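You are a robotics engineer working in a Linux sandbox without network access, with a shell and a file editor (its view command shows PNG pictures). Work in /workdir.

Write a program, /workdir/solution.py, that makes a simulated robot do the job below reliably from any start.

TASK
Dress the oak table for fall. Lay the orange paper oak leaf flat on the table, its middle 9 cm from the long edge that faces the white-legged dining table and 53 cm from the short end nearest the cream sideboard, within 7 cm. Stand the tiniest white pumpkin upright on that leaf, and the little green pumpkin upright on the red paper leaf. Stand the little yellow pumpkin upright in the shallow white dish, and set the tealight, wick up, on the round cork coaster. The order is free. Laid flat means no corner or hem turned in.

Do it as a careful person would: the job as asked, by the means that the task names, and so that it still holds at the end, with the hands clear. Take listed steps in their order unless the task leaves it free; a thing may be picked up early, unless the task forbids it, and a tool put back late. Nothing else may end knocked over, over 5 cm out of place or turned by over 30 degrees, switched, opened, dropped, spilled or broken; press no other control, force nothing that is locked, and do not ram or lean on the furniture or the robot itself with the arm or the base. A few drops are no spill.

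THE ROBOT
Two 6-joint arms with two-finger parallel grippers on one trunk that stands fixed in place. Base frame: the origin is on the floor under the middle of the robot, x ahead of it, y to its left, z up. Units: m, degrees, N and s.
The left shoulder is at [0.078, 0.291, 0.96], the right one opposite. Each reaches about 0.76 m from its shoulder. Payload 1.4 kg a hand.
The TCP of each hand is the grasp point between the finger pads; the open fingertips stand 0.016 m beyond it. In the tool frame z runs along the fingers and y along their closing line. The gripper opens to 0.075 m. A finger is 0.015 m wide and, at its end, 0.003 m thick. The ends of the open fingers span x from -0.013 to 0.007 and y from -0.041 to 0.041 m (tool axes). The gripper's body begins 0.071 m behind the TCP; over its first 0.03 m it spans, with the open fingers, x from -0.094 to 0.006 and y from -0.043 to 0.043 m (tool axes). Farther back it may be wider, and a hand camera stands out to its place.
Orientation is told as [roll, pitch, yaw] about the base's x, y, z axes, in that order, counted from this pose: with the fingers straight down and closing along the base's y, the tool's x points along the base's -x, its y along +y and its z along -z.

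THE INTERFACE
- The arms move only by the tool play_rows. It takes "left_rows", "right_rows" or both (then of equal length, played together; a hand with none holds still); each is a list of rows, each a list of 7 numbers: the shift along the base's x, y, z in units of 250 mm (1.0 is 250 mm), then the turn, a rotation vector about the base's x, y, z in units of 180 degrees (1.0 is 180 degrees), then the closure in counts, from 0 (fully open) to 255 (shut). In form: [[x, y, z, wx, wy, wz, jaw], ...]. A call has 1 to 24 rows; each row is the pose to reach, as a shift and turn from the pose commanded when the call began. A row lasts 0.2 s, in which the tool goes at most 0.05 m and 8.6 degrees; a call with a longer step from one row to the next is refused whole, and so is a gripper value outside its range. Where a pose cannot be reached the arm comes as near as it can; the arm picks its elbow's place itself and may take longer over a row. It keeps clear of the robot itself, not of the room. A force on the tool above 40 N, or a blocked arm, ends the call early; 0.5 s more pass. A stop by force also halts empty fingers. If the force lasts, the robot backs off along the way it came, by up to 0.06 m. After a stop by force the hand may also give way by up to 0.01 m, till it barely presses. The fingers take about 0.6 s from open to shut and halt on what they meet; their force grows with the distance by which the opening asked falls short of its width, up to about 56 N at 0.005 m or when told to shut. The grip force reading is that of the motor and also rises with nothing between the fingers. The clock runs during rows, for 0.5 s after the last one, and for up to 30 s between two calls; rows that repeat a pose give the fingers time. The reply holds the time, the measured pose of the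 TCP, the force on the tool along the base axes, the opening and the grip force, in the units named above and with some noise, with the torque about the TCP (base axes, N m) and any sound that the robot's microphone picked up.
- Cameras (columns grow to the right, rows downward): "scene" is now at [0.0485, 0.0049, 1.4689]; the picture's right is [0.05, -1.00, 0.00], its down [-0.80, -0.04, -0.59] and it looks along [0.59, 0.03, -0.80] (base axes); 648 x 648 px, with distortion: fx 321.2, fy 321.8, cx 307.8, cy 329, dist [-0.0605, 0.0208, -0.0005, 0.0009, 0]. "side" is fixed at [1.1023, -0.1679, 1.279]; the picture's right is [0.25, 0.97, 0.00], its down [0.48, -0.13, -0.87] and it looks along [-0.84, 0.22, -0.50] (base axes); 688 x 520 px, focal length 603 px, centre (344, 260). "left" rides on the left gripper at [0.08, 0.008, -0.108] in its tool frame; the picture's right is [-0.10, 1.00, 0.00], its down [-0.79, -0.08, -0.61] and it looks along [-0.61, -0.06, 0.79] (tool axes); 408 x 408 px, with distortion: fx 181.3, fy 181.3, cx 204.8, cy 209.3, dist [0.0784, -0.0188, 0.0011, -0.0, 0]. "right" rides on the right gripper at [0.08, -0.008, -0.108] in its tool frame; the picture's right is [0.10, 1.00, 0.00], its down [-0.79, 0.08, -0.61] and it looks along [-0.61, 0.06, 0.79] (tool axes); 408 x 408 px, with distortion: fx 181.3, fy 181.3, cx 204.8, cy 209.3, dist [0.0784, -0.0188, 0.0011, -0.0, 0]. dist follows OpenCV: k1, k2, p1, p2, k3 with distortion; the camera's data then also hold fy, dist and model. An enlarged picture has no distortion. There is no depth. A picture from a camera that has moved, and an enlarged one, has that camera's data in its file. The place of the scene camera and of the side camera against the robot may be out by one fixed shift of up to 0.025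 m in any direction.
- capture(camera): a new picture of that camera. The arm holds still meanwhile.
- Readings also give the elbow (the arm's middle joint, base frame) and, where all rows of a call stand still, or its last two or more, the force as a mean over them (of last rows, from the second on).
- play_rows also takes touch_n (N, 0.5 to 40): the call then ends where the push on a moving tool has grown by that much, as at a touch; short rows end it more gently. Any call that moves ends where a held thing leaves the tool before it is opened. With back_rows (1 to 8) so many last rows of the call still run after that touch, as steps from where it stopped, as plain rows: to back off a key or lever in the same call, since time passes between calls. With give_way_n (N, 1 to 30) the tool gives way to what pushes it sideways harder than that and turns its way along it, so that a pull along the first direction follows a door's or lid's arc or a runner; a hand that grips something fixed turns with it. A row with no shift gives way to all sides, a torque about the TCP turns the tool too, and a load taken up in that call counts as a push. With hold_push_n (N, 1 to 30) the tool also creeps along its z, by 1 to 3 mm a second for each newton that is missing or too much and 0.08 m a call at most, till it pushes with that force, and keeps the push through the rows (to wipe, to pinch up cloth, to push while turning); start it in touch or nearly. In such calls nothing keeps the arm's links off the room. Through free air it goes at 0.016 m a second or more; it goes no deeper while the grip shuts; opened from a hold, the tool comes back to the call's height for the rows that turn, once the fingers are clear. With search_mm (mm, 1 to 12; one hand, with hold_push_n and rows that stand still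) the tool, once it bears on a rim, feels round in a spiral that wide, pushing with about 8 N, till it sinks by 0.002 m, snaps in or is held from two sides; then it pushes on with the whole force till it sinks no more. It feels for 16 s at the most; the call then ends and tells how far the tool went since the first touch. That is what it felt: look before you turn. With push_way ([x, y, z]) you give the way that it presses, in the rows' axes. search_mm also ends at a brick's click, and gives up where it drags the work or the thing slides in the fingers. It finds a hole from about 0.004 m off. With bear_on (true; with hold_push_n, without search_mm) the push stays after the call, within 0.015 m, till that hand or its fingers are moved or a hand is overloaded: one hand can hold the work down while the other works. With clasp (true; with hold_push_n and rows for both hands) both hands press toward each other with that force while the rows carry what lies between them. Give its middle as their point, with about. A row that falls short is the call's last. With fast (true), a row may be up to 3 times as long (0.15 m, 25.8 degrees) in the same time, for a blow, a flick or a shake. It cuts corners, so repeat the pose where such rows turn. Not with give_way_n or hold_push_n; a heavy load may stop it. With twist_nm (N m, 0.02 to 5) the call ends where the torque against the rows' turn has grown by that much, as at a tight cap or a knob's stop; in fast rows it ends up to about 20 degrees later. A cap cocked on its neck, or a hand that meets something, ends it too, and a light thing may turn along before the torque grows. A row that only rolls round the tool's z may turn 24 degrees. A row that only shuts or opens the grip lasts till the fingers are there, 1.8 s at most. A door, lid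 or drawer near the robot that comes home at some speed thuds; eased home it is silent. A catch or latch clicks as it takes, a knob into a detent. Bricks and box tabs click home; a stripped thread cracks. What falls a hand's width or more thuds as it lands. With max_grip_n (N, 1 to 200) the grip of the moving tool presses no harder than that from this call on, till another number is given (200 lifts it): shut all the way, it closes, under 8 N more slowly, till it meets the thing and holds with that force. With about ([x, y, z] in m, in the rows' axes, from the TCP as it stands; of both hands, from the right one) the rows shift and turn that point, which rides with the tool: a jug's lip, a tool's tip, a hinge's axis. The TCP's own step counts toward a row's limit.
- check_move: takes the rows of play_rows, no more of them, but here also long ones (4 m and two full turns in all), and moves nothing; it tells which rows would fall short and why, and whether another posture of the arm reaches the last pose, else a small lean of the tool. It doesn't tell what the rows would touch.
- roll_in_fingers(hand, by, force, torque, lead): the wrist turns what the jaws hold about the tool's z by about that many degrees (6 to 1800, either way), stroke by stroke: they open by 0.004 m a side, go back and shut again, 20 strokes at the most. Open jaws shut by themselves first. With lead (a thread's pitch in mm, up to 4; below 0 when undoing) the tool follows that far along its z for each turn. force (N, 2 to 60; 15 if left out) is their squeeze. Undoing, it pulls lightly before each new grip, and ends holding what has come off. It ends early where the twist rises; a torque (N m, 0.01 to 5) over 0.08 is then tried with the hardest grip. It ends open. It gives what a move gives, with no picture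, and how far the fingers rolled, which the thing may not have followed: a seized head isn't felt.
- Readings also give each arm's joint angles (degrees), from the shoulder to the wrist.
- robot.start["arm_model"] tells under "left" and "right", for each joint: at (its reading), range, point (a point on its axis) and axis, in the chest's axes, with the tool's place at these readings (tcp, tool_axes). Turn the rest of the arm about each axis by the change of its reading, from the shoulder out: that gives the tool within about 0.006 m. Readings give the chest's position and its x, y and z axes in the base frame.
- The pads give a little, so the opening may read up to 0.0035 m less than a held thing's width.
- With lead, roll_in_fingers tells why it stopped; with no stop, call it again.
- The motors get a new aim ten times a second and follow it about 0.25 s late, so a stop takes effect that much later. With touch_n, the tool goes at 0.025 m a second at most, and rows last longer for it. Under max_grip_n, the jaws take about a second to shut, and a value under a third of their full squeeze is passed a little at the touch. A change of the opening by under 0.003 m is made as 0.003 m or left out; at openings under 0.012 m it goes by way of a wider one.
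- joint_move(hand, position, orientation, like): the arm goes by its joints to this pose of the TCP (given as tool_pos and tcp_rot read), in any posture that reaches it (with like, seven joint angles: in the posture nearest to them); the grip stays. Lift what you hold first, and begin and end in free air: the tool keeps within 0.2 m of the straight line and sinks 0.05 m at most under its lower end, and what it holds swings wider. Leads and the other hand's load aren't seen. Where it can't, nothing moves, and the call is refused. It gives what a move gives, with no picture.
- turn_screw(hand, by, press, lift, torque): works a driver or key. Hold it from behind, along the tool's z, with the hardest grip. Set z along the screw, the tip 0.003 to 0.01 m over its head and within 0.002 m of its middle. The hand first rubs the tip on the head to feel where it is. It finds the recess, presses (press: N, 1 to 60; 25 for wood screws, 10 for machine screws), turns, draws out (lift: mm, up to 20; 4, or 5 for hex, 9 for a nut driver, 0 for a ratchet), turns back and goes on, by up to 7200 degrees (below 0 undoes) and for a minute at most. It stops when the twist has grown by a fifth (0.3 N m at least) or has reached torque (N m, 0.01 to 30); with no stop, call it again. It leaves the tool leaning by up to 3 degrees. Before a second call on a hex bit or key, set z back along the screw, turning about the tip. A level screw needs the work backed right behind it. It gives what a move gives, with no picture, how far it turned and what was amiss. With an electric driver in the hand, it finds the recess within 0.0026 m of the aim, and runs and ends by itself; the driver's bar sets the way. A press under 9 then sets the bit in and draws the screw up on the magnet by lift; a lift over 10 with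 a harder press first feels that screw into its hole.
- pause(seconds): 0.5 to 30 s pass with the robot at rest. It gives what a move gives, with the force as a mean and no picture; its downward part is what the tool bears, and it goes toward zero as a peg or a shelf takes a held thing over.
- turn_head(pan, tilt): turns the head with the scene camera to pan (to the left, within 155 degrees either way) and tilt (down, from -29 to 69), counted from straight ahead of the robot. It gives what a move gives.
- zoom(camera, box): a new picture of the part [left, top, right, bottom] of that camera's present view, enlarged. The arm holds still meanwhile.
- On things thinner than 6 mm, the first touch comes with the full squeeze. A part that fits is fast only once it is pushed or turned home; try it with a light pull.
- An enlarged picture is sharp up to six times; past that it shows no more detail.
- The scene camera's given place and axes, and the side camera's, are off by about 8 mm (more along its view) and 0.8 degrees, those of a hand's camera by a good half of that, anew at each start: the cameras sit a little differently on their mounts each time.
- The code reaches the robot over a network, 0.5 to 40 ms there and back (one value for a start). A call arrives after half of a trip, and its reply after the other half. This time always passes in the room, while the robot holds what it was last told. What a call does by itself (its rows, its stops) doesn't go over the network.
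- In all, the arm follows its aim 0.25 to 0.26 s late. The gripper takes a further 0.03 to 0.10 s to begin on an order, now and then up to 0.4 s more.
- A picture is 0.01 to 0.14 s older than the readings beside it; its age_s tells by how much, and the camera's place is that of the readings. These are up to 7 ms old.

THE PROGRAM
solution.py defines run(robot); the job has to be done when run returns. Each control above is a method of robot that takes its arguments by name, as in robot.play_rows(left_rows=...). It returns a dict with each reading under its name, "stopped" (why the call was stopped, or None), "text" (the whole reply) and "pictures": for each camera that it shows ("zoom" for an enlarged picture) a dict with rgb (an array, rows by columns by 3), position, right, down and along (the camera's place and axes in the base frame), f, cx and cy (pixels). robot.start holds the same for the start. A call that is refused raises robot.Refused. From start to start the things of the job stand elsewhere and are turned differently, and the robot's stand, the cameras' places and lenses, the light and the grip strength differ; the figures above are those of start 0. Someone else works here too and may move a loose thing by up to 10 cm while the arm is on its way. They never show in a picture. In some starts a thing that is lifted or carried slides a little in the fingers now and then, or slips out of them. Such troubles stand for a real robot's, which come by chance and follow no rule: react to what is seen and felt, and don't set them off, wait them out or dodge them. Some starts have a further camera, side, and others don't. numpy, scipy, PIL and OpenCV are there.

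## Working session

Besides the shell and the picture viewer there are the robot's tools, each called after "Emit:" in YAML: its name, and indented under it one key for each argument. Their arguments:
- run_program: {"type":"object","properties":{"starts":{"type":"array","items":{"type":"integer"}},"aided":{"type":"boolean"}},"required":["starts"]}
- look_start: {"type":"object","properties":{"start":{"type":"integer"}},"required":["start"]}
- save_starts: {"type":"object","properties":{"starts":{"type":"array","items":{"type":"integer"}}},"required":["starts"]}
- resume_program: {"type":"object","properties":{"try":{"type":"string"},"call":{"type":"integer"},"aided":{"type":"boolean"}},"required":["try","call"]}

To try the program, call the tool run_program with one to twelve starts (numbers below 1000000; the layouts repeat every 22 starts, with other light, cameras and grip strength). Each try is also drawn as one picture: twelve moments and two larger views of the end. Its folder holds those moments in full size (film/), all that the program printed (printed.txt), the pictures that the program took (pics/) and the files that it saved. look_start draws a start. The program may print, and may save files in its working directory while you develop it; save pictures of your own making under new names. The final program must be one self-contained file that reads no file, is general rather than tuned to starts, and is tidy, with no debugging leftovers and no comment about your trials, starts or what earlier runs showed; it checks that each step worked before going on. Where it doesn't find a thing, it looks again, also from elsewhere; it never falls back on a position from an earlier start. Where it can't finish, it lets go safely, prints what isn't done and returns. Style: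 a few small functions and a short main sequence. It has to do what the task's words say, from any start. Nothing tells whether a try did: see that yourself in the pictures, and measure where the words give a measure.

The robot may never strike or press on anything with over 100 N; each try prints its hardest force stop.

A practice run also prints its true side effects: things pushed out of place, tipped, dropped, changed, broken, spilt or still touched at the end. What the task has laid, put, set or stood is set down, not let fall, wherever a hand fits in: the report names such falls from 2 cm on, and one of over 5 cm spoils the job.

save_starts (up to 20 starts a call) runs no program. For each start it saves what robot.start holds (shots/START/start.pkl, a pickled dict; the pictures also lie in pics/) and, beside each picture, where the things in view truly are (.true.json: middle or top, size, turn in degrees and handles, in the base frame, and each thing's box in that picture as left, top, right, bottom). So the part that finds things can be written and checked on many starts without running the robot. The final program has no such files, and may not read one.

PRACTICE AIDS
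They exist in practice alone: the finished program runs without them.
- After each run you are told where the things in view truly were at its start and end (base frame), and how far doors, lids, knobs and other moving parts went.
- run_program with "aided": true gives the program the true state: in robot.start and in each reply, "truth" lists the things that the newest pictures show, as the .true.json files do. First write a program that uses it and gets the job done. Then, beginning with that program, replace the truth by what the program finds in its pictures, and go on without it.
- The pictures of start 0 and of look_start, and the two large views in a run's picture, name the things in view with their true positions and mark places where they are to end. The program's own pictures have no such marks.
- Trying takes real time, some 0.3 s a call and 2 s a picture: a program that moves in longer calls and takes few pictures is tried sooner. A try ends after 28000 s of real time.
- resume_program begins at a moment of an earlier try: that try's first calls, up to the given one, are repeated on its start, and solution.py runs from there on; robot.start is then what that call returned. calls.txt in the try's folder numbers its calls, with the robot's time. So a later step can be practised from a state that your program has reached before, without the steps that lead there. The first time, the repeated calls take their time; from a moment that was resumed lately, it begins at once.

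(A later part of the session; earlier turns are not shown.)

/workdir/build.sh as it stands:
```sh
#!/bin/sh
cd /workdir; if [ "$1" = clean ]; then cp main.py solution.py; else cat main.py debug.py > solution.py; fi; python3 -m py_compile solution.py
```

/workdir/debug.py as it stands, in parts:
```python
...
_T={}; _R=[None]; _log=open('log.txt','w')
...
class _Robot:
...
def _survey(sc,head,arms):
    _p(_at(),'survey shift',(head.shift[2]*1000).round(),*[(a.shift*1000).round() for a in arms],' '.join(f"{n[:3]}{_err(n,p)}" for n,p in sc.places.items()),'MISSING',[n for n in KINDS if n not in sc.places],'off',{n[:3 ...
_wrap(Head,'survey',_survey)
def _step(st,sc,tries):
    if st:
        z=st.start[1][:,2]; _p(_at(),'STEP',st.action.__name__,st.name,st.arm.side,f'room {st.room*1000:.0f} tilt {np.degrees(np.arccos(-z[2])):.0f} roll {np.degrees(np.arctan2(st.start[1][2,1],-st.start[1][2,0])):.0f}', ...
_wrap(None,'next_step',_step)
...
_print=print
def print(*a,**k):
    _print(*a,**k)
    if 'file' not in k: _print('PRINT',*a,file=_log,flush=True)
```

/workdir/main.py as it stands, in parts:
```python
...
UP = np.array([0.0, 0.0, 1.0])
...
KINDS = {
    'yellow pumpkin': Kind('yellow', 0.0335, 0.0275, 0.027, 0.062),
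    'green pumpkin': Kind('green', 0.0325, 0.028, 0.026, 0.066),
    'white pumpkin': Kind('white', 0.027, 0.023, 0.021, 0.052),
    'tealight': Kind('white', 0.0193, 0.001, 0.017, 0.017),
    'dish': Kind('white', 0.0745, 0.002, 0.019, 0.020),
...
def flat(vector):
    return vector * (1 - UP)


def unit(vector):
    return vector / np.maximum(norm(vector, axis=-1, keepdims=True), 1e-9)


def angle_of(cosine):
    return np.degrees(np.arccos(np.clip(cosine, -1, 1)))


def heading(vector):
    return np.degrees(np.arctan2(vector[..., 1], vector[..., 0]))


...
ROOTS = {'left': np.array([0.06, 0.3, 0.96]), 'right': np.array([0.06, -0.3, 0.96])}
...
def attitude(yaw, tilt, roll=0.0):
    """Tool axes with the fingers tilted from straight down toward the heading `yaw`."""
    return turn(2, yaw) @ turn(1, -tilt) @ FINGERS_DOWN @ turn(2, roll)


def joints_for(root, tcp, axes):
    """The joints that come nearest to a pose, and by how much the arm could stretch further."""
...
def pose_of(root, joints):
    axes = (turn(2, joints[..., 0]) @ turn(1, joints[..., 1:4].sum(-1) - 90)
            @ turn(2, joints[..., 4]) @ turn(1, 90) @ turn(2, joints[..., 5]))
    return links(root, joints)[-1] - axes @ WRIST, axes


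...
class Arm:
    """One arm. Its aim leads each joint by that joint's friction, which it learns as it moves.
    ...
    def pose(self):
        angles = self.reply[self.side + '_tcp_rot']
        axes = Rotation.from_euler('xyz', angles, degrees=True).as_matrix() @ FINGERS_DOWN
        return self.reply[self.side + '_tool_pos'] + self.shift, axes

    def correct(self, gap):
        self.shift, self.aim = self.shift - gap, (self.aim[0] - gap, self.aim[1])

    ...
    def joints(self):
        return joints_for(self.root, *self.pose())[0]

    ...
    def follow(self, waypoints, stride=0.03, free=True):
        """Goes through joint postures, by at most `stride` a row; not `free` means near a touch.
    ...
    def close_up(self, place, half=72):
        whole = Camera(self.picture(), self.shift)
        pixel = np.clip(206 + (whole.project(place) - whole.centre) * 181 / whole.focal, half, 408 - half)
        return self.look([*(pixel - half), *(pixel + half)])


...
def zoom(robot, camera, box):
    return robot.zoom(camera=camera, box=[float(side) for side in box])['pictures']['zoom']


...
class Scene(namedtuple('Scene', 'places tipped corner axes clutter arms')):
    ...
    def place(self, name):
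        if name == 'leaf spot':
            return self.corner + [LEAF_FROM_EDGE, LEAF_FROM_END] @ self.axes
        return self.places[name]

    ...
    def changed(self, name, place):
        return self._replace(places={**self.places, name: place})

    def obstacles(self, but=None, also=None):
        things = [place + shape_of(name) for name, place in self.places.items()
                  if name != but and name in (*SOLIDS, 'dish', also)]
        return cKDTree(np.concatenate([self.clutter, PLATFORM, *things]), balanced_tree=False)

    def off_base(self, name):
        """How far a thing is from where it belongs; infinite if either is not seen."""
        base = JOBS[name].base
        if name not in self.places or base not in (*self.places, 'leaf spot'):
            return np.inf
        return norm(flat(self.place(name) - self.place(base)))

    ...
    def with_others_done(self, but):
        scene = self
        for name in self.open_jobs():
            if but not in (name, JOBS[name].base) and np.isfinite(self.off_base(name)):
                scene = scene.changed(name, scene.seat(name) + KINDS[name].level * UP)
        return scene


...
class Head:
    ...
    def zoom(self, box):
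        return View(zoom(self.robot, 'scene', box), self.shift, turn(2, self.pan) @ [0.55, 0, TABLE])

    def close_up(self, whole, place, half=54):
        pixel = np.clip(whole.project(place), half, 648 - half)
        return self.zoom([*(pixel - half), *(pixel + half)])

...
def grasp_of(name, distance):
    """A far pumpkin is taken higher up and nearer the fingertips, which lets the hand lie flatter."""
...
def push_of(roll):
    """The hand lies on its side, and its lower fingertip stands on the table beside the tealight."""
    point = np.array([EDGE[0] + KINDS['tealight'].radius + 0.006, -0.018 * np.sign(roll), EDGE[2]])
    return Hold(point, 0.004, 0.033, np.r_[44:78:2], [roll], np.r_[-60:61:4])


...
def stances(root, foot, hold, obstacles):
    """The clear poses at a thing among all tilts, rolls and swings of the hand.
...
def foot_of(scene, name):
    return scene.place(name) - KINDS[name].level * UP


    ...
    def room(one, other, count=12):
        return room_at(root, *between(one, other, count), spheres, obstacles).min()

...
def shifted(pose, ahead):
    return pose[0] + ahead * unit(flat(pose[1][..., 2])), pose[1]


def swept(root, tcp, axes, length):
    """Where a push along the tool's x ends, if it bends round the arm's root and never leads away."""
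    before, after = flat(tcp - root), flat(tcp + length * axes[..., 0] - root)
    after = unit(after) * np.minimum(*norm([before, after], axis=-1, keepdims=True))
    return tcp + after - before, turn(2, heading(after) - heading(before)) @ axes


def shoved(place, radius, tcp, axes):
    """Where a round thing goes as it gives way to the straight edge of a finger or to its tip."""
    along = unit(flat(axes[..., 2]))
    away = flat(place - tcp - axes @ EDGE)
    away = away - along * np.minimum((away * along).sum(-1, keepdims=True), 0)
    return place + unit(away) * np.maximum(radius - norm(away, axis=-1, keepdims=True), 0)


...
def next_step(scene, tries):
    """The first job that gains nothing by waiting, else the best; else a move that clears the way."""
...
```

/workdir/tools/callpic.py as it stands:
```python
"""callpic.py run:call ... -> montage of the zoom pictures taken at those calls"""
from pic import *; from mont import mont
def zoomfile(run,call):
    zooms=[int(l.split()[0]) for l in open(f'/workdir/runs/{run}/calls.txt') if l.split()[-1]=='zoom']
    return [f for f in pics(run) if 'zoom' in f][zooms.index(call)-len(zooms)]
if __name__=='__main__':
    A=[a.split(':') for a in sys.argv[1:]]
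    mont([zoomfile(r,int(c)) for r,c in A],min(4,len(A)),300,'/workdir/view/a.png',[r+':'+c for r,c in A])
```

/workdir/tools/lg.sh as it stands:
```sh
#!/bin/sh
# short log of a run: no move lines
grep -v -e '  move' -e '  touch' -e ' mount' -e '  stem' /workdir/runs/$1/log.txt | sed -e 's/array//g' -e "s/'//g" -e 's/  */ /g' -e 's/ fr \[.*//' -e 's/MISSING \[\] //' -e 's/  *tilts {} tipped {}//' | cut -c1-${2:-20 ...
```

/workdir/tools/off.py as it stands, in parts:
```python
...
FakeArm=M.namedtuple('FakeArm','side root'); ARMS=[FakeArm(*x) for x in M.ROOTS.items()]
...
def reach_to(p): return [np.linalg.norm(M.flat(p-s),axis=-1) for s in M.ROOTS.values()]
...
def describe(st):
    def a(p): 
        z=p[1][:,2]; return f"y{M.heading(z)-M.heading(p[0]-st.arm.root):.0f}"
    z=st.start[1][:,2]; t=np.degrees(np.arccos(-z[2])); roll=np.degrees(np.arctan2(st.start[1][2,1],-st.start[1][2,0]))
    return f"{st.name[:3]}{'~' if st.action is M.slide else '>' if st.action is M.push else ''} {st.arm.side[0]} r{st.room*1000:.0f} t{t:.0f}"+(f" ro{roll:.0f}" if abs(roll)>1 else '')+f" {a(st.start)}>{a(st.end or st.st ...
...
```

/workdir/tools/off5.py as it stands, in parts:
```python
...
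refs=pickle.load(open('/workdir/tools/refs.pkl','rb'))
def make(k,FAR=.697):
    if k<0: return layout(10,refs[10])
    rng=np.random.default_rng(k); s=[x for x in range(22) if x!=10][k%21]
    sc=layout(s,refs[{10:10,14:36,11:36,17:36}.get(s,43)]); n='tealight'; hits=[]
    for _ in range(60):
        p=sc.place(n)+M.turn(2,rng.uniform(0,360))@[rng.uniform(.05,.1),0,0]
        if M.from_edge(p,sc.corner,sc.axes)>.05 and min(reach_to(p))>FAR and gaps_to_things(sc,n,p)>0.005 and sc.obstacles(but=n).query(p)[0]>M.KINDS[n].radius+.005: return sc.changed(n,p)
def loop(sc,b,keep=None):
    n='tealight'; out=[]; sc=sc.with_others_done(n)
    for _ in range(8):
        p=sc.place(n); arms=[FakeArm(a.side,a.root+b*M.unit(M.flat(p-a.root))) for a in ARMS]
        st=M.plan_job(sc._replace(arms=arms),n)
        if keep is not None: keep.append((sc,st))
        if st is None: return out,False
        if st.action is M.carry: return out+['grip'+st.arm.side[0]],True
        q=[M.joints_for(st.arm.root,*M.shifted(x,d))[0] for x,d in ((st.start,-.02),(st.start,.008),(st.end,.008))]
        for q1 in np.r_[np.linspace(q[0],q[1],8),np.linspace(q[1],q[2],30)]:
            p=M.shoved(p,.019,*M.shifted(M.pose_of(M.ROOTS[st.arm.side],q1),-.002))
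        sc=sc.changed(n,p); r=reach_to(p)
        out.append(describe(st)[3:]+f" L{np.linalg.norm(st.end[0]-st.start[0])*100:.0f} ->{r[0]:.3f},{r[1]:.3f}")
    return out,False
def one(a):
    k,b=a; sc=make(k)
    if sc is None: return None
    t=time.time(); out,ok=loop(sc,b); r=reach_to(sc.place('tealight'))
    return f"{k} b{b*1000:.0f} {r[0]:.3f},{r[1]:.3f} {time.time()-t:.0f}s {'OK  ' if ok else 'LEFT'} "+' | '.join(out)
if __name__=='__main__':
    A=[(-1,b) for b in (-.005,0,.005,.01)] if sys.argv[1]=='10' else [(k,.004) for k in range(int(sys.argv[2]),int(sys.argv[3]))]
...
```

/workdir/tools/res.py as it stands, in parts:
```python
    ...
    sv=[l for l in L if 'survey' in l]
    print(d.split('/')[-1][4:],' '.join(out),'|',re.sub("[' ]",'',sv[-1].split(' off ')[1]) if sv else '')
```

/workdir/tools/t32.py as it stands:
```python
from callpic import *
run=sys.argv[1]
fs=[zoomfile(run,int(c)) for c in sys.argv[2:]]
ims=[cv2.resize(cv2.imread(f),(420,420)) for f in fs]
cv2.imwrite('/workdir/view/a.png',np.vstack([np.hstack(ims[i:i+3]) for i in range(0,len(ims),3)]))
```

```bash
cd /workdir/tools && cat > t42.py <<'EOF'
from off5 import *
from scipy.spatial import cKDTree
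far=cKDTree([[9,9,9.]]); root=M.ROOTS['right']
for D in np.arange(.69,.72,.002):
    s=M.stances(root,root*[1,1,0]+[D,0,M.TABLE],M.grasp_of('tealight',0),far)
    if len(s.tcp): i=s.merit.argmax(); last=(D,M.angle_of(-s.axes[i][2,2]),M.heading(s.axes[i][:,2]),M.joints_for(root,s.tcp[i],s.axes[i])[1],s.room[i])
print('grasp',last)
sc=make(-1).with_others_done('tealight'); foot=M.foot_of(sc,'tealight')
for label,ob in (('free',far),('scene',sc._replace(clutter=sc.clutter+0.012*M.unit(M.flat(sc.clutter-foot))).obstacles(but='tealight',also='coaster'))):
  for past in np.arange(-.012,.012,.004):
    s=M.stances(root,foot+past*M.unit(M.flat(foot-root)),M.push_of(90),ob)
    print(label,round(past,3),sorted({(int(round(M.heading(a[:,2])-M.heading(foot-root))),int(round(M.angle_of(-a[2,2])))) for a in s.axes})[::3][:30])
EOF
python3 t42.py
```

```text
grasp (np.float64(0.706), np.float64(52.0), np.float64(0.0), np.float64(-0.00190592995828609), np.float64(0.00309407004171391))
free -0.012 [(-44, 72), (-40, 68), (-40, 74), (-36, 64), (-36, 70), (-32, 60), (-32, 66), (-32, 72), (-28, 60), (-28, 66), (-28, 72), (-24, 60), (-24, 66), (-24, 72), (-20, 60), (-20, 66), (-20, 72), (-16, 62), (-16, 68), (-16, 74), (-12, 64), (-12, 70), (-8, 62), (-8, 68), (-8, 74), (-4, 70), (0, 70)]
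free -0.008 [(-44, 72), (-40, 68), (-40, 74), (-36, 66), (-36, 72), (-32, 62), (-32, 68), (-32, 74), (-28, 64), (-28, 70), (-24, 60), (-24, 66), (-24, 72), (-20, 62), (-20, 68), (-20, 74), (-16, 66), (-16, 72), (-12, 64), (-12, 70), (-8, 64), (-8, 70), (-4, 68), (-4, 74)]
free -0.004 [(-44, 72), (-40, 70), (-36, 64), (-36, 70), (-32, 62), (-32, 68), (-32, 74), (-28, 66), (-28, 72), (-24, 64), (-24, 70), (-20, 62), (-20, 68), (-20, 74), (-16, 66), (-16, 72), (-12, 66), (-12, 72), (-8, 68), (-8, 74), (-4, 74)]
free 0.0 [(-40, 70), (-36, 66), (-36, 72), (-32, 66), (-32, 72), (-28, 66), (-28, 72), (-24, 66), (-24, 72), (-20, 66), (-20, 72), (-16, 68), (-16, 74), (-12, 70), (-8, 70), (-4, 74)]
free 0.004 [(-40, 74), (-36, 74), (-32, 72), (-28, 68), (-28, 74), (-24, 70), (-20, 66), (-20, 72), (-16, 70), (-12, 70), (-8, 72)]
free 0.008 [(-36, 72), (-32, 72), (-28, 70), (-24, 68), (-24, 74), (-20, 72), (-16, 72), (-12, 74)]
scene -0.012 [(-24, 58), (-20, 60), (0, 72)]
scene -0.008 [(-24, 60)]
scene -0.004 [(-24, 62)]
scene 0.0 []
scene 0.004 []
scene 0.008 []
```

```bash
cd /workdir/tools && python3 - <<'EOF'
s=open('off5.py').read()
a=s.index('def loop'); b=s.index('def one')
s=s[:a]+'''def loop(sc,b,keep=None):
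    n='tealight'; out=[]; tries=M.Counter()
    for _ in range(24):
        p=sc.place(n); arms=[FakeArm(a.side,a.root+b*M.unit(M.flat(p-a.root))) for a in ARMS]
        st=M.next_step(sc._replace(arms=arms),tries)
        if st is None:
            if keep is not None: keep.append((sc,st))
            return out,False
        tries[st.name]+=1
        if keep is not None and st.name==n: keep.append((sc,st))
        if st.name!=n:
            sc=sc.changed(st.name,st.goal+M.KINDS[st.name].level*M.UP); out.append(st.name[0]+'*'*int(sc.off_base(st.name)>.045)); continue
        if st.action is M.carry: return out+['grip'+st.arm.side[0]],True
        q=[M.joints_for(st.arm.root,*M.shifted(x,d))[0] for x,d in ((st.start,-.02),(st.start,.008),(st.end,.008))]
        for q1 in np.r_[np.linspace(q[0],q[1],8),np.linspace(q[1],q[2],30)]:
            p=M.shoved(p,.019,*M.shifted(M.pose_of(M.ROOTS[st.arm.side],q1),-.002))
        sc=sc.changed(n,p); r=reach_to(p)
        out.append('['+describe(st)[5:].split('>')[0]+f" L{np.linalg.norm(st.end[0]-st.start[0])*100:.0f} ->{r[0]:.3f},{r[1]:.3f}]")
    return out,False
'''+s[b:].replace("' | '.join","' '.join")
s=s.replace("FAR=.697","FAR=.708")
open('off5.py','w').write(s)
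EOF
OMP_NUM_THREADS=1 timeout 550 python3 off5.py 10
```

```text
-1 b-5 0.779,0.770 12s OK   [r r2 t74 ro90 y-6 L6 ->0.746,0.778] [l r2 t66 ro-90 y-7 L12 ->0.737,0.687] gripr
-1 b0 0.779,0.770 38s OK   [r r2 t72 ro90 y-10 L6 ->0.750,0.782] g o w [l r3 t66 ro-90 y-7 L12 ->0.741,0.690] gripr
-1 b5 0.779,0.770 14s OK   [r r2 t70 ro90 y-10 L6 ->0.753,0.784] [l r3 t66 ro-90 y2 L12 ->0.760,0.705] gripr
-1 b10 0.779,0.770 43s OK   [r r2 t70 ro90 y-10 L6 ->0.754,0.784] g o w [l r3 t66 ro-90 y-2 L12 ->0.752,0.698] gripr
```

```bash
cd /workdir && python3 - <<'EOF'
s=open('debug.py').read()
s=s.replace("""'tipped',{n[:3]""","""'tea',(_T['tealight'][0]*1000,[round(norm(flat(_T['tealight'][0]-r)),3) for r in ROOTS.values()]) if 'tealight' in _T else '','tipped',{n[:3]""")
s=s.replace("""','from',st.start[0]*1000""",""" swing {heading(z)-heading(st.start[0]-st.arm.root):.0f}','from',st.start[0]*1000""")
open('debug.py','w').write(s)
EOF
./build.sh
```

```text
(no output)
```

Emit:
run_program:
  starts: [10,32,54,46]
  aided: true

```text
start 10: the program ran to its end; ended at 495 s after 278 calls; force stops 0; side effects: none; picture: runs/041_start10/film.png
truly, at the start (base frame, m): paper oak leaf middle [0.759, -0.229, 0.78], its own corners [[0.849, -0.201, 0.78], [0.698, -0.197, 0.78], [0.715, -0.276, 0.78], [0.819, -0.256, 0.78]], 100% lying open; table edge near the pumpkin candle top [0.629, -0.106, 0.78], turned -135.0 degrees; tiny white pumpkin middle [0.606, -0.025, 0.806], turned 36.0 degrees; tealight middle [0.774, -0.011, 0.788], turned -38.0 degrees; coaster top [0.679, 0.184, 0.786], turned -135.0 degrees; little green pumpkin middle [0.563, 0.16, 0.813], turned 131.0 degrees; red paper leaf middle [0.477, 0.322, 0.78], its own corners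 [[0.529, 0.402, 0.78], [0.411, 0.305, 0.78], [0.476, 0.257, 0.78], [0.541, 0.338, 0.78]], 100% lying open; little yellow pumpkin middle [0.335, 0.238, 0.811], turned 122.0 degrees; candle dish top [0.431, 0.106, 0.786], turned -135.0 degrees; white candle dish middle [0.431, 0.106, 0.79], turned -135.0 degrees; coaster middle [0.679, 0.184, 0.783], turned -135.0 degrees
truly, at the end (base frame, m): paper oak leaf middle [0.662, -0.121, 0.78], its own corners [[0.753, -0.093, 0.78], [0.602, -0.088, 0.78], [0.617, -0.167, 0.78], [0.722, -0.149, 0.78]], 100% lying open; table edge near the pumpkin candle top [0.629, -0.106, 0.78], turned -135.0 degrees; tiny white pumpkin middle [0.659, -0.12, 0.806], turned 37.0 degrees; tealight middle [0.771, 0.037, 0.788], turned -38.0 degrees; coaster top [0.679, 0.184, 0.786], turned -135.0 degrees; little green pumpkin middle [0.479, 0.325, 0.813], turned 139.0 degrees; red paper leaf middle [0.48, 0.322, 0.78], its own corners [[0.532, 0.402, 0.78], [0.414, 0.305, 0.78], [0.478, 0.258, 0.78], [0.544, 0.338, 0.78]], 100% lying open; little yellow pumpkin middle [0.43, 0.105, 0.817], turned 94.0 degrees; candle dish top [0.431, 0.106, 0.786], turned -135.0 degrees
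truly, parts that move: lighter gas slider slides from 0 (shut) to 12 (open) mm: 0 at the start, 0 to 0 on the way, 0 at the end
Trouble: the tealight is not where it was thought to be
Not in place: tealight.

start 32: the program ran to its end; ended at 896 s after 448 calls; force stops 0; side effects: coaster was pushed out of place; picture: runs/041_start32/film.png
truly, at the start (base frame, m): paper oak leaf middle [0.759, -0.229, 0.78], its own corners [[0.849, -0.201, 0.78], [0.698, -0.197, 0.78], [0.715, -0.276, 0.78], [0.819, -0.256, 0.78]], 100% lying open; table edge near the pumpkin candle top [0.629, -0.106, 0.78], turned -135.0 degrees; tiny white pumpkin middle [0.606, -0.025, 0.806], turned 36.0 degrees; tealight middle [0.774, -0.011, 0.788], turned -38.0 degrees; coaster top [0.679, 0.184, 0.786], turned -135.0 degrees; little green pumpkin middle [0.563, 0.16, 0.813], turned 131.0 degrees; red paper leaf middle [0.477, 0.322, 0.78], its own corners [[0.529, 0.402, 0.78], [0.411, 0.305, 0.78], [0.476, 0.257, 0.78], [0.541, 0.338, 0.78]], 100% lying open; little yellow pumpkin middle [0.335, 0.238, 0.811], turned 122.0 degrees; candle dish top [0.431, 0.106, 0.786], turned -135.0 degrees; white candle dish middle [0.431, 0.106, 0.79], turned -135.0 degrees; coaster middle [0.679, 0.184, 0.783], turned -135.0 degrees
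truly, at the end (base frame, m): paper oak leaf middle [0.656, -0.117, 0.78], its own corners [[0.748, -0.09, 0.78], [0.596, -0.083, 0.78], [0.611, -0.162, 0.78], [0.716, -0.145, 0.78]], 100% lying open; table edge near the pumpkin candle top [0.629, -0.106, 0.78], turned -135.0 degrees; tiny white pumpkin middle [0.659, -0.119, 0.806], turned 23.0 degrees; tealight middle [0.774, 0.038, 0.788], turned -31.0 degrees; coaster top [0.694, 0.119, 0.786], turned -140.0 degrees; little green pumpkin middle [0.479, 0.322, 0.813], turned 142.0 degrees; red paper leaf middle [0.477, 0.322, 0.78], its own corners [[0.529, 0.402, 0.78], [0.411, 0.305, 0.78], [0.475, 0.258, 0.78], [0.541, 0.338, 0.78]], 100% lying open; little yellow pumpkin middle [0.427, 0.107, 0.817], turned 22.0 degrees; candle dish top [0.431, 0.106, 0.786], turned -135.0 degrees
truly, parts that move: lighter gas slider slides from 0 (shut) to 12 (open) mm: 0 at the start, 0 to 0 on the way, 0 at the end
Trouble: the tealight is not where it was thought to be
Trouble: the left arm stopped in row 5 (left hand): the held thing left the tool; the commanded pose is now the measured one
Trouble: the tealight is not where it was thought to be
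Trouble: the tealight is not where it was thought to be
Not in place: tealight.

start 54: the program ran to its end; ended at 432 s after 235 calls; force stops 0; side effects: none; picture: runs/041_start54/film.png
truly, at the start (base frame, m): paper oak leaf middle [0.759, -0.229, 0.78], its own corners [[0.85, -0.201, 0.78], [0.698, -0.197, 0.78], [0.715, -0.276, 0.78], [0.819, -0.256, 0.78]], 100% lying open; table edge near the pumpkin candle top [0.629, -0.106, 0.78], turned -135.0 degrees; tiny white pumpkin middle [0.606, -0.025, 0.806], turned 36.0 degrees; tealight middle [0.774, -0.01, 0.788], turned -38.0 degrees; coaster top [0.679, 0.184, 0.786], turned -135.0 degrees; little green pumpkin middle [0.563, 0.16, 0.813], turned 131.0 degrees; red paper leaf middle [0.477, 0.322, 0.78], its own corners [[0.529, 0.402, 0.78], [0.411, 0.305, 0.78], [0.475, 0.258, 0.78], [0.541, 0.338, 0.78]], 100% lying open; little yellow pumpkin middle [0.335, 0.238, 0.811], turned 122.0 degrees; candle dish top [0.431, 0.106, 0.786], turned -135.0 degrees; white candle dish middle [0.431, 0.106, 0.79], turned -135.0 degrees; coaster middle [0.679, 0.184, 0.783], turned -135.0 degrees
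truly, at the end (base frame, m): paper oak leaf middle [0.66, -0.121, 0.78], its own corners [[0.751, -0.093, 0.78], [0.599, -0.089, 0.78], [0.616, -0.168, 0.78], [0.72, -0.149, 0.78]], 100% lying open; table edge near the pumpkin candle top [0.629, -0.106, 0.78], turned -135.0 degrees; tiny white pumpkin middle [0.657, -0.117, 0.806], turned 26.0 degrees; tealight middle [0.773, 0.034, 0.788], turned -42.0 degrees; coaster top [0.679, 0.184, 0.786], turned -135.0 degrees; little green pumpkin middle [0.482, 0.321, 0.813], turned 141.0 degrees; red paper leaf middle [0.478, 0.322, 0.78], its own corners [[0.529, 0.402, 0.78], [0.412, 0.305, 0.78], [0.476, 0.258, 0.78], [0.542, 0.339, 0.78]], 100% lying open; little yellow pumpkin middle [0.43, 0.104, 0.817], turned 67.0 degrees; candle dish top [0.431, 0.106, 0.786], turned -135.0 degrees
truly, parts that move: lighter gas slider slides from 0 (shut) to 12 (open) mm: 0 at the start, 0 to 0 on the way, 0 at the end
Trouble: the tealight is not where it was thought to be
Trouble: the tealight is not where it was thought to be
Not in place: tealight.

start 46: the program ran to its end; ended at 331 s after 210 calls; force stops 0; side effects: none; picture: runs/041_start46/film.png
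truly, at the start (base frame, m): paper oak leaf middle [0.424, -0.299, 0.78], its own corners [[0.509, -0.343, 0.78], [0.404, -0.233, 0.78], [0.36, -0.301, 0.78], [0.448, -0.361, 0.78]], 100% lying open; table edge near the pumpkin candle top [0.42, -0.12, 0.78], turned 180.0 degrees; tiny white pumpkin middle [0.484, 0.018, 0.806], turned -108.0 degrees; tealight middle [0.7, -0.121, 0.788], turned 154.0 degrees; coaster top [0.66, 0.05, 0.786], turned 180.0 degrees; little green pumpkin middle [0.643, 0.174, 0.813], turned -16.0 degrees; red paper leaf middle [0.615, 0.29, 0.78], its own corners [[0.708, 0.31, 0.78], [0.556, 0.325, 0.78], [0.568, 0.246, 0.78], [0.672, 0.256, 0.78]], 100% lying open; little yellow pumpkin middle [0.386, 0.342, 0.811], turned 65.0 degrees; candle dish top [0.43, 0.17, 0.786], turned 180.0 degrees; white candle dish middle [0.43, 0.17, 0.79], turned 180.0 degrees; coaster middle [0.66, 0.05, 0.783], turned 180.0 degrees
truly, at the end (base frame, m): paper oak leaf middle [0.433, -0.124, 0.78], its own corners [[0.516, -0.17, 0.78], [0.414, -0.058, 0.78], [0.369, -0.124, 0.78], [0.455, -0.186, 0.78]], 100% lying open; table edge near the pumpkin candle top [0.42, -0.12, 0.78], turned 180.0 degrees; tiny white pumpkin middle [0.427, -0.121, 0.807], turned -124.0 degrees; tealight middle [0.66, 0.045, 0.794], turned -171.0 degrees; coaster top [0.66, 0.051, 0.786], turned 180.0 degrees; little green pumpkin middle [0.62, 0.285, 0.813], turned -5.0 degrees; red paper leaf middle [0.616, 0.29, 0.78], its own corners [[0.709, 0.309, 0.78], [0.557, 0.325, 0.78], [0.569, 0.246, 0.78], [0.672, 0.256, 0.78]], 100% lying open; little yellow pumpkin middle [0.431, 0.164, 0.817], turned 40.0 degrees; candle dish top [0.43, 0.17, 0.786], turned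 180.0 degrees
truly, parts that move: lighter trigger slides from 0 (shut) to 9 (open) mm: -0 at the start, -0 to -0 on the way, -0 at the end
The table is dressed.
```

```bash
cd /workdir; for s in 10 32 54; do echo == $s; tools/lg.sh 041_start$s 400 | grep -e STEP -e 'spot tea' -e survey -e PRINT | sed -e 's/\(shift [^a-z]*\).* tea\(\[[^]]*\]\).* off.* tea (/\1 teaerr\2 (/' -e 's/tipped {}//' | cut -c1-170 | awk '/survey/{k=$0; sub(/^\[[^]]*\]/,"",k); if(k==p) next; p=k} {print}' | grep -v -e 'STEP carry [gyw]' -e 'STEP slide'; done
```

```text
== 10
[32 33s] survey shift 4.0 [0. 0. 0.] [0. 0. 0.]  teaerr[ -7. -15.] (([774., -11., 788.]), [np.float64(0.779), np.float64(0.77)]) 
[51 76s] survey shift 4.0 [ -2. -20. 2.] [ -1. -21. -18.]  teaerr[ -7. -15.] (([774., -11., 788.]), [np.float64(0.779), np.float64(0.77)]) 
[51 76s] STEP push tealight right room 2 tilt 74 roll 90 swing -6 from [776.3 -55.7 805.9] to [750.9 26.3 780.2]
[56 94s] spot tealight (([-0.1, 0.7, 0.4]), dz 0.6, vs true, ([ -7., -15.]))
[59 95s] spot tealight (([-3.2, -0.6, -1.3]), dz -1.1, vs true, ([-10., -16.]))
[74 127s] survey shift 4.0 [ -2. -20. 2.] [ 2. -21. -18.]  teaerr[ -6. -15.] (([771., 37., 788.]), [np.float64(0.758), np.float64(0.787)]) 
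[106 179s] survey shift 4.0 [-10. -17. 5.] [ 2. -21. -18.]  teaerr[ -6. -15.] (([771., 37., 788.]), [np.float64(0.758), np.float64(0.787)]) 
[130 223s] survey shift 4.0 [-10. -17. 5.] [ 2. -21. -18.]  teaerr[ -6. -16.] (([771., 37., 788.]), [np.float64(0.758), np.float64(0.787)]) 
[162 273s] survey shift 4.0 [-10. -17. 5.] [ -0. -18. -14.]  teaerr[ -6. -15.] (([771., 37., 788.]), [np.float64(0.758), np.float64(0.787)]) 
[194 328s] survey shift 4.0 [ -3. -18. 2.] [ -0. -18. -14.]  teaerr[ -6. -15.] (([771., 37., 788.]), [np.float64(0.758), np.float64(0.787)]) 
[194 328s] STEP push tealight left room 3 tilt 64 roll -90 swing -2 from [766. 55.5 806.8] to [715.2 -83.2 779.6]
[198 346s] spot tealight (([ 5.8, -1.2, -16.6]), dz -17.0, vs true, ([ -1., -17.]))
[201 348s] spot tealight (([ 4.9, -3.8, 3.5]), dz 3.2, vs true, ([ -1., -19.]))
PRINT Trouble: the tealight is not where it was thought to be
[213 366s] survey shift 4.0 [-14. -13. 15.] [ -0. -18. -14.]  teaerr[ -6. -15.] (([771., 37., 788.]), [np.float64(0.758), np.float64(0.787)]) 
[246 442s] survey shift 4.0 [-14. -13. 15.] [ -1. -17. -14.]  teaerr[ -6. -15.] (([771., 37., 788.]), [np.float64(0.758), np.float64(0.787)]) 
[278 494s] survey shift 4.0 [-14. -13. 15.] [ 0. -20. -13.]  teaerr[ -6. -16.] (([771., 37., 788.]), [np.float64(0.758), np.float64(0.787)]) 
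PRINT Not in place: tealight.
== 32
[32 34s] survey shift 4.0 [0. 0. 0.] [0. 0. 0.]  teaerr[ -6. -23.] (([774., -11., 788.]), [np.float64(0.779), np.float64(0.77)]) 
[51 77s] survey shift 4.0 [ 3. -31. 1.] [ -2. -30. -18.]  teaerr[ -7. -23.] (([774., -11., 788.]), [np.float64(0.779), np.float64(0.77)]) 
[51 77s] STEP push tealight right room 2 tilt 76 roll 90 swing -6 from [775.9 -63.4 805.9] to [751.1 18.8 780.5]
[56 95s] spot tealight (([-1.4, -1.7, 0.2]), dz 0.7, vs true, ([ -8., -25.]))
[59 97s] spot tealight (([-2. , -3.3, -1.3]), dz -0.8, vs true, ([ -9., -26.]))
[74 129s] survey shift 4.0 [ 3. -31. 1.] [ 1. -25. -17.]  teaerr[ -7. -22.] (([762., 36., 788.]), [np.float64(0.75), np.float64(0.778)]) 
[106 184s] survey shift 4.0 [ -6. -26. 6.] [ 1. -25. -17.]  teaerr[ -7. -22.] (([762., 36., 788.]), [np.float64(0.75), np.float64(0.778)]) 
[163 290s] survey shift 4.0 [ -6. -26. 6.] [ -0. -29. -14.]  teaerr[ -7. -22.] (([762., 36., 788.]), [np.float64(0.75), np.float64(0.778)]) 
[163 290s] STEP push tealight left room 2 tilt 66 roll -90 swing 2 from [768.4 42.7 806.6] to [713.3 -92.8 779.7]
[168 310s] spot tealight (([ 3.2, -1.5, -8.7]), dz -9.0, vs true, ([ -4., -24.]))
[171 312s] spot tealight (([ 3.2, -2.6, 0.9]), dz 0.6, vs true, ([ -4., -25.]))
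PRINT Trouble: the tealight is not where it was thought to be
[183 329s] survey shift 4.0 [-13. -22. 14.] [ -0. -29. -14.]  teaerr[ -7. -22.] (([762., 36., 788.]), [np.float64(0.75), np.float64(0.778)]) 
[183 329s] STEP push tealight left room 3 tilt 66 roll -90 swing -2 from [755.7 48. 806.5] to [704.9 -90.9 779.6]
[187 347s] spot tealight (([-3.4, 1.4, -1.4]), dz -1.8, vs true, ([-10., -21.]))
[190 349s] spot tealight (([ 2.7, -2.2, 1.4]), dz 1.0, vs true, ([ -4., -24.]))
[206 383s] survey shift 4.0 [-12. -21. 14.] [ -0. -29. -14.]  teaerr[ -7. -23.] (([765., 33., 788.]), [np.float64(0.754), np.float64(0.78)]) 
[206 383s] STEP push tealight left room 2 tilt 66 roll -90 swing 2 from [760.5 43.5 806.5] to [715.4 -96.9 779.6]
[211 401s] spot tealight (([-2.1, 3.2, -1.1]), dz -1.5, vs true, ([ -9., -19.]))
[214 402s] spot tealight (([ 2.5, -1.3, 1.1]), dz 0.7, vs true, ([ -4., -24.]))
[229 436s] survey shift 4.0 [-12. -23. 14.] [ -0. -29. -14.]  teaerr[ -7. -23.] (([768., 30., 788.]), [np.float64(0.758), np.float64(0.781)]) 
[229 436s] STEP push tealight left room 2 tilt 66 roll -90 swing 2 from [759.7 41.3 806.6] to [742.9 -44.7 779.7]
[234 453s] spot tealight (([-3.4, -0.3, -1.6]), dz -1.9, vs true, ([-10., -23.]))
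[237 454s] spot tealight (([ 2.1, -2.5, 1.1]), dz 0.7, vs true, ([ -5., -26.]))
[252 486s] survey shift 4.0 [-11. -20. 14.] [ -0. -29. -14.]  teaerr[ -7. -23.] (([769., 29., 788.]), [np.float64(0.759), np.float64(0.782)]) 
PRINT Trouble: the left arm stopped in row 5 (left hand): the held thing left the tool; the commanded pose is now the measured one
[275 537s] survey shift 4.0 [ -3. -31. 1.] [ -0. -29. -14.]  teaerr[ -7. -23.] (([769., 29., 788.]), [np.float64(0.759), np.float64(0.782)]) 
[275 537s] STEP push tealight left room 3 tilt 64 roll -90 swing -2 from [763.3 39.9 806.8] to [711.9 -98.6 779.6]
[279 555s] spot tealight (([ 5. , -7.2, -14.6]), dz -15.0, vs true, ([ -2., -30.]))
PRINT Trouble: the tealight is not where it was thought to be
[291 571s] survey shift 4.0 [ -8. -24. 15.] [ -0. -29. -14.]  teaerr[ -7. -23.] (([769., 29., 788.]), [np.float64(0.759), np.float64(0.782)]) 
[291 571s] STEP push tealight left room 2 tilt 64 roll -90 swing 2 from [761.3 40.1 806.8] to [733.6 -83.9 779.6]
[296 588s] spot tealight (([1.2, 1.5, 0. ]), dz -0.4, vs true, ([ -6., -22.]))
[299 590s] spot tealight (([ 3.4, -1.7, 1.2]), dz 0.8, vs true, ([ -4., -25.]))
[313 623s] survey shift 4.0 [-13. -24. 14.] [ -0. -29. -14.]  teaerr[ -7. -23.] (([769., 29., 788.]), [np.float64(0.759), np.float64(0.782)]) 
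[345 682s] survey shift 4.0 [ -1. -23. -1.] [ -0. -29. -14.]  teaerr[ -7. -23.] (([769., 29., 788.]), [np.float64(0.759), np.float64(0.782)]) 
[345 682s] STEP push tealight left room 3 tilt 64 roll -90 swing -2 from [763.8 39.9 806.8] to [710.9 -98. 779.6]
[349 699s] spot tealight (([ 7.8, 0.9, -16.4]), dz -16.8, vs true, ([ 1., -22.]))
PRINT Trouble: the tealight is not where it was thought to be
[361 716s] survey shift 4.0 [ -8. -24. 15.] [ -0. -29. -14.]  teaerr[ -7. -23.] (([769., 29., 788.]), [np.float64(0.759), np.float64(0.782)]) 
[393 791s] survey shift 4.0 [ -8. -24. 15.] [ -1. -23. -14.]  teaerr[ -7. -23.] (([769., 29., 788.]), [np.float64(0.759), np.float64(0.782)]) 
[393 791s] STEP push tealight right room 4 tilt 74 roll 90 swing -6 from [761.4 -28. 805.3] to [747.5 57.5 779.6]
[398 808s] spot tealight (([1.3, 4.8, 5.4]), dz 5.0, vs true, ([ -6., -18.]))
[401 810s] spot tealight (([-2.5, -0.1, -0.8]), dz -1.2, vs true, ([-10., -23.]))
[416 843s] survey shift 4.0 [ -8. -24. 15.] [ 1. -28. -18.]  teaerr[ -8. -23.] (([774., 38., 788.]), [np.float64(0.761), np.float64(0.79)]) 
[448 895s] survey shift 4.0 [ -8. -24. 15.] [ -2. -26. -15.]  teaerr[ -7. -23.] (([774., 38., 788.]), [np.float64(0.761), np.float64(0.79)]) 
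PRINT Not in place: tealight.
== 54
[34 36s] survey shift 19.0 [0. 0. 0.] [0. 0. 0.]  teaerr[20. -0.] (([774., -10., 788.]), [np.float64(0.778), np.float64(0.771)]) 
[57 97s] survey shift 19.0 [29. -2. 2.] [ 22. -13. -16.]  teaerr[21. -1.] (([774., -10., 788.]), [np.float64(0.778), np.float64(0.771)]) 
[57 97s] STEP push tealight right room 3 tilt 74 roll 90 swing -6 from [796.8 -42.9 806.3] to [778.3 41.6 780.6]
[62 113s] spot tealight (([-3.1, -7.6, 3.1]), dz 3.7, vs true, ([18., -8.]))
[65 115s] spot tealight (([-2.1, -2.4, -0.6]), dz 0.1, vs true, ([19., -3.]))
[79 147s] survey shift 19.0 [29. -2. 2.] [ 27. -3. -18.]  teaerr[21. 0.] (([773., 34., 788.]), [np.float64(0.761), np.float64(0.787)]) 
[111 199s] survey shift 19.0 [22. 1. 5.] [ 27. -3. -18.]  teaerr[20. 0.] (([773., 34., 788.]), [np.float64(0.761), np.float64(0.787)]) 
[135 247s] survey shift 19.0 [22. 1. 5.] [ 27. -3. -18.]  teaerr[21. 0.] (([773., 34., 788.]), [np.float64(0.761), np.float64(0.787)]) 
[167 302s] survey shift 19.0 [22. 1. 5.] [ 25. -9. -14.]  teaerr[21. 0.] (([773., 34., 788.]), [np.float64(0.761), np.float64(0.787)]) 
[167 302s] STEP push tealight left room 2 tilt 66 roll -90 swing 2 from [795.8 67.2 806.7] to [751.1 -73.3 779.8]
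[172 319s] spot tealight (([ 4.1, 2.5, -9.2]), dz -9.4, vs true, ([25., 3.]))
[175 321s] spot tealight (([ 4.2, -1.9, 1.6]), dz 1.3, vs true, ([25., -2.]))
PRINT Trouble: the tealight is not where it was thought to be
[187 340s] survey shift 19.0 [13. 1. 13.] [ 25. -9. -14.]  teaerr[21. 0.] (([773., 34., 788.]), [np.float64(0.761), np.float64(0.787)]) 
[219 398s] survey shift 19.0 [26. -1. 1.] [ 25. -9. -14.]  teaerr[21. 0.] (([773., 34., 788.]), [np.float64(0.761), np.float64(0.787)]) 
[219 398s] STEP push tealight left room 3 tilt 66 roll -90 swing -2 from [794.3 68.6 806.6] to [743.5 -70.3 779.7]
[223 414s] spot tealight (([ 7.5, -2.2, -14.3]), dz -14.6, vs true, ([28., -2.]))
PRINT Trouble: the tealight is not where it was thought to be
[235 431s] survey shift 19.0 [19. 1. 15.] [ 25. -9. -14.]  teaerr[21. 0.] (([773., 34., 788.]), [np.float64(0.761), np.float64(0.787)]) 
PRINT Not in place: tealight.
```

```bash
cd /workdir && grep -A14 '^\[183 329s\] STEP' runs/041_start32/log.txt | sed 's/array//g' | cut -c1-190; grep mount runs/041_start32/log.txt; cd tools; python3 t32.py 041_start32 187 190 59 211 214 56
```

```text
[183 329s] STEP push tealight left room 3 tilt 66 roll -90 swing -2 from [755.7  48.  806.5] to [704.9 -90.9 779.6]
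[185 347s]    move z 889.9 err [-0.8 -1.7  3. ] dq [-0.21, -0.49, 0.42, -0.14, 0.28, 0.06] F [3.7, -0.4, 2.3] w 33.0
[187 347s]   spot tealight (([-3.4,  1.4, -1.4]), 'dz -1.8', 'vs true', ([-10., -21.]))
[188 349s]    move z 835.3 err [-3.9  0.8 -7. ] dq [-0.03, -0.27, 1.16, 0.31, 0.1, 0.13] F [-11.4, 2.8, 3.3] w 33.0
[190 349s]   spot tealight (([ 2.7, -2.2,  1.4]), 'dz 1.0', 'vs true', ([ -4., -24.]))
[193 361s]    touch z 806.3 err [1.9 1.  4. ] dq [0.12, -0.37, 0.0, 0.17, 0.03, -0.04] F [-2.9, 1.3, 0.7] w 33.0
[195 367s]    move z 888.9 err [-0.2 -0.6  2.2] dq [-0.11, -0.3, 0.25, -0.17, 0.28, -0.15] F [8.4, -4.2, -2.5] w 33.0
[198 379s]    move z 1077.2 err [ 3.3 -2.2 -1.4] dq [-0.28, -0.58, 0.73, 0.15, -0.13, 0.29] F [2.6, -1.4, -2.5] w 33.0
[204 383s]   stem white [  0.   0. 100.] 0
[205 383s]   stem green [  0.   0. 100.] 0
[206 383s]   stem yellow [  4.   5. 100.] 3
[206 383s] survey shift 4.0 [-12. -21.  14.] [ -0. -29. -14.] yel[ -6. -23.] gre[ -7. -24.] dis[ -5. -22.] coa[ -8. -23.] oak[ -4. -24.] tea[ -7. -23.] red[ -7. -27.] whi[ -4. -23.] MISSING 
[206 383s] STEP push tealight left room 2 tilt 66 roll -90 swing 2 from [760.5  43.5 806.5] to [715.4 -96.9 779.6]
[209 401s]    move z 880.7 err [-0.9 -0.8 -6.2] dq [-0.06, 0.6, -0.53, 0.83, -0.07, 0.08] F [-3.5, 0.4, 2.4] w 33.0
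[211 401s]   spot tealight (([-2.1,  3.2, -1.1]), 'dz -1.5', 'vs true', ([ -9., -19.]))
[10 12s]   mount [ 2.8  2.7 -7.2]
[20 26s]   mount [-5.6 -1.3 -1.8]
```

View /workdir/view/a.png

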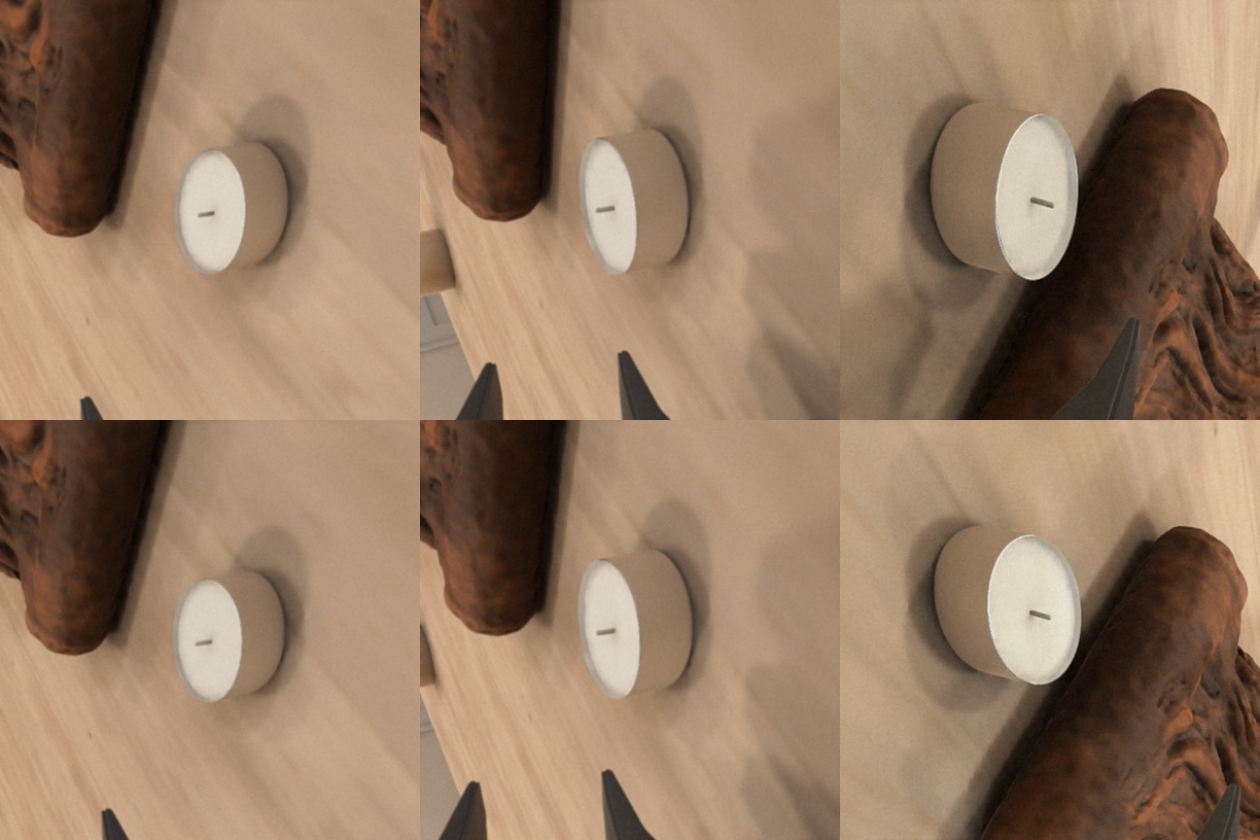

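```bash
cd /workdir && cat > exp_p2.py <<'EOF'

def run(robot):
    R=_R[0]=_Robot(robot); arm=Arm(R,'left'); arm.opening=.033; arm.correct(-np.array([-.012,-.021,.014])); arm.wanted=arm.joints()
    axes=attitude(round(heading(arm.pose()[1][:,2])),66,-90); start=(np.array([.7557,.048,.8065]),axes)
    def look(tag):
        tcp,ax=arm.pose(); tip=tcp+ax@[.007,.018,.016]
        arm.close_up(tip,110); R.zoom(camera='scene',box=[230.,200.,390.,360.])
        t=_T['tealight'][0]
        _print(tag,R.n,'tip',(tip-arm.shift)*1000,'reach',round(norm(flat(tip-arm.root)),4),'tea',t*1000,'coa',_T['coaster'][0]*1000,arm.reply['left_joint angles'],'F',arm.reply['left_wrist_force'])
    look('hover')
    def go(p): arm.follow([joints_for(arm.root,p[0]-.005*UP,p[1])[0]],.005,free=False)
    go(shifted(start,-.02)); look('land'); go(shifted(start,.008)); look('in'); end=start
    for k in range(3):
        end=swept(arm.root,*end,.012); go(shifted(end,.008)); look(k)
EOF
cat main.py debug.py exp_p2.py > solution.py
```

```text
(no output)
```

Emit:
resume_program:
  try: "041_start32"
  call: 188
  aided: true

```text
start 32: the program ran to its end; ended at 359 s after 23 calls; force stops 0; side effects: none; picture: runs/042_start32/film.png
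truly, at the start (base frame, m): paper oak leaf middle [0.759, -0.229, 0.78], its own corners [[0.849, -0.201, 0.78], [0.698, -0.197, 0.78], [0.715, -0.276, 0.78], [0.819, -0.256, 0.78]], 100% lying open; table edge near the pumpkin candle top [0.629, -0.106, 0.78], turned -135.0 degrees; tiny white pumpkin middle [0.606, -0.025, 0.806], turned 36.0 degrees; tealight middle [0.774, -0.011, 0.788], turned -38.0 degrees; coaster top [0.679, 0.184, 0.786], turned -135.0 degrees; little green pumpkin middle [0.563, 0.16, 0.813], turned 131.0 degrees; red paper leaf middle [0.477, 0.322, 0.78], its own corners [[0.529, 0.402, 0.78], [0.411, 0.305, 0.78], [0.476, 0.257, 0.78], [0.541, 0.338, 0.78]], 100% lying open; little yellow pumpkin middle [0.335, 0.238, 0.811], turned 122.0 degrees; candle dish top [0.431, 0.106, 0.786], turned -135.0 degrees; white candle dish middle [0.431, 0.106, 0.79], turned -135.0 degrees; coaster middle [0.679, 0.184, 0.783], turned -135.0 degrees
truly, at the end (base frame, m): paper oak leaf middle [0.656, -0.116, 0.78], its own corners [[0.747, -0.091, 0.78], [0.596, -0.083, 0.78], [0.61, -0.162, 0.78], [0.715, -0.145, 0.78]], 100% lying open; table edge near the pumpkin candle top [0.629, -0.106, 0.78], turned -135.0 degrees; tiny white pumpkin middle [0.654, -0.114, 0.806], turned 28.0 degrees; tealight middle [0.764, 0.035, 0.788], turned -34.0 degrees; coaster top [0.678, 0.172, 0.786], turned -136.0 degrees; little green pumpkin middle [0.479, 0.322, 0.813], turned 142.0 degrees; red paper leaf middle [0.477, 0.322, 0.78], its own corners [[0.529, 0.402, 0.78], [0.411, 0.305, 0.78], [0.475, 0.258, 0.78], [0.541, 0.338, 0.78]], 100% lying open; little yellow pumpkin middle [0.335, 0.238, 0.811], turned 122.0 degrees; candle dish top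 [0.431, 0.106, 0.786], turned -135.0 degrees; coaster middle [0.678, 0.172, 0.783], turned -136.0 degrees; brown carved bookend middle [0.907, -0.122, 0.878], turned -135.0 degrees; white candle dish middle [0.431, 0.106, 0.79], turned -135.0 degrees; thin coverless book middle [1.003, -0.215, 0.865], turned -135.0 degrees; glue-stained coverless book middle [1.024, -0.234, 0.86], turned -135.0 degrees; green candle lighter middle [0.896, 0.387, 0.79], turned -45.0 degrees; tall coverless book middle [1.046, -0.259, 0.864], turned -135.0 degrees
hover 3 tip [748.1  69.3 796.8] reach 0.7258 tea [762.  36. 788.] coa [679. 184. 783.] [12.9, 75.7, 0.0, 52.0, -12.4, 83.1, 86.7] F [-10.9, 2.2, 3.4]
land 7 tip [757.8  65.9 770.1] reach 0.736 tea [762.  36. 788.] coa [682. 183. 783.] [12.8, 83.5, 0.0, 43.8, -13.7, 82.4, 86.7] F [-8.4, 1.5, 4.2]
in 11 tip [775.1  60.2 764. ] reach 0.7542 tea [762.  36. 788.] coa [689. 182. 783.] [13.0, 96.6, 0.0, 18.8, -3.0, 82.6, 86.7] F [-2.2, 0.9, 2.4]
0 15 tip [770.9  45.7 768.4] reach 0.755 tea [762.  36. 788.] coa [685. 178. 783.] [14.3, 96.0, 0.0, 18.5, -1.6, 83.3, 86.7] F [3.6, -0.8, 0.0]
1 19 tip [769.3  39.1 769.7] reach 0.7558 tea [763.  35. 788.] coa [682. 178. 783.] [14.8, 96.0, 0.0, 18.8, -2.4, 83.0, 86.8] F [1.1, 0.7, 0.2]
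2 23 tip [764.2  25.4 775.6] reach 0.7559 tea [764.  35. 788.] coa [678. 172. 783.] [15.9, 93.2, 0.0, 23.6, -4.8, 83.0, 86.7] F [-9.2, 4.3, 4.2]
```

```bash
cd /workdir && ls runs/042_start32/pics | grep png | tr '\n' ' '; python3 - <<'EOF'
import cv2,glob,numpy as np
fs=sorted(glob.glob('/workdir/runs/042_start32/pics/*zoom.png'))[-18:]
pick=[fs[i] for i in (7,10,16,8,11,17)]
ims=[cv2.resize(cv2.imread(f),(420,420)) for f in pick]
cv2.imwrite('/workdir/view/a.png',np.vstack([np.hstack(ims[i:i+3]) for i in (0,3)]))
EOF
```

```text
221_zoom.png 222_zoom.png 223_zoom.png 225_zoom.png 226_zoom.png 227_zoom.png 229_zoom.png 230_zoom.png 231_zoom.png 233_zoom.png 234_zoom.png 235_zoom.png 237_zoom.png 238_zoom.png 239_zoom.png 241_zoom.png 242_zoom.png 243_zoom.png 
```

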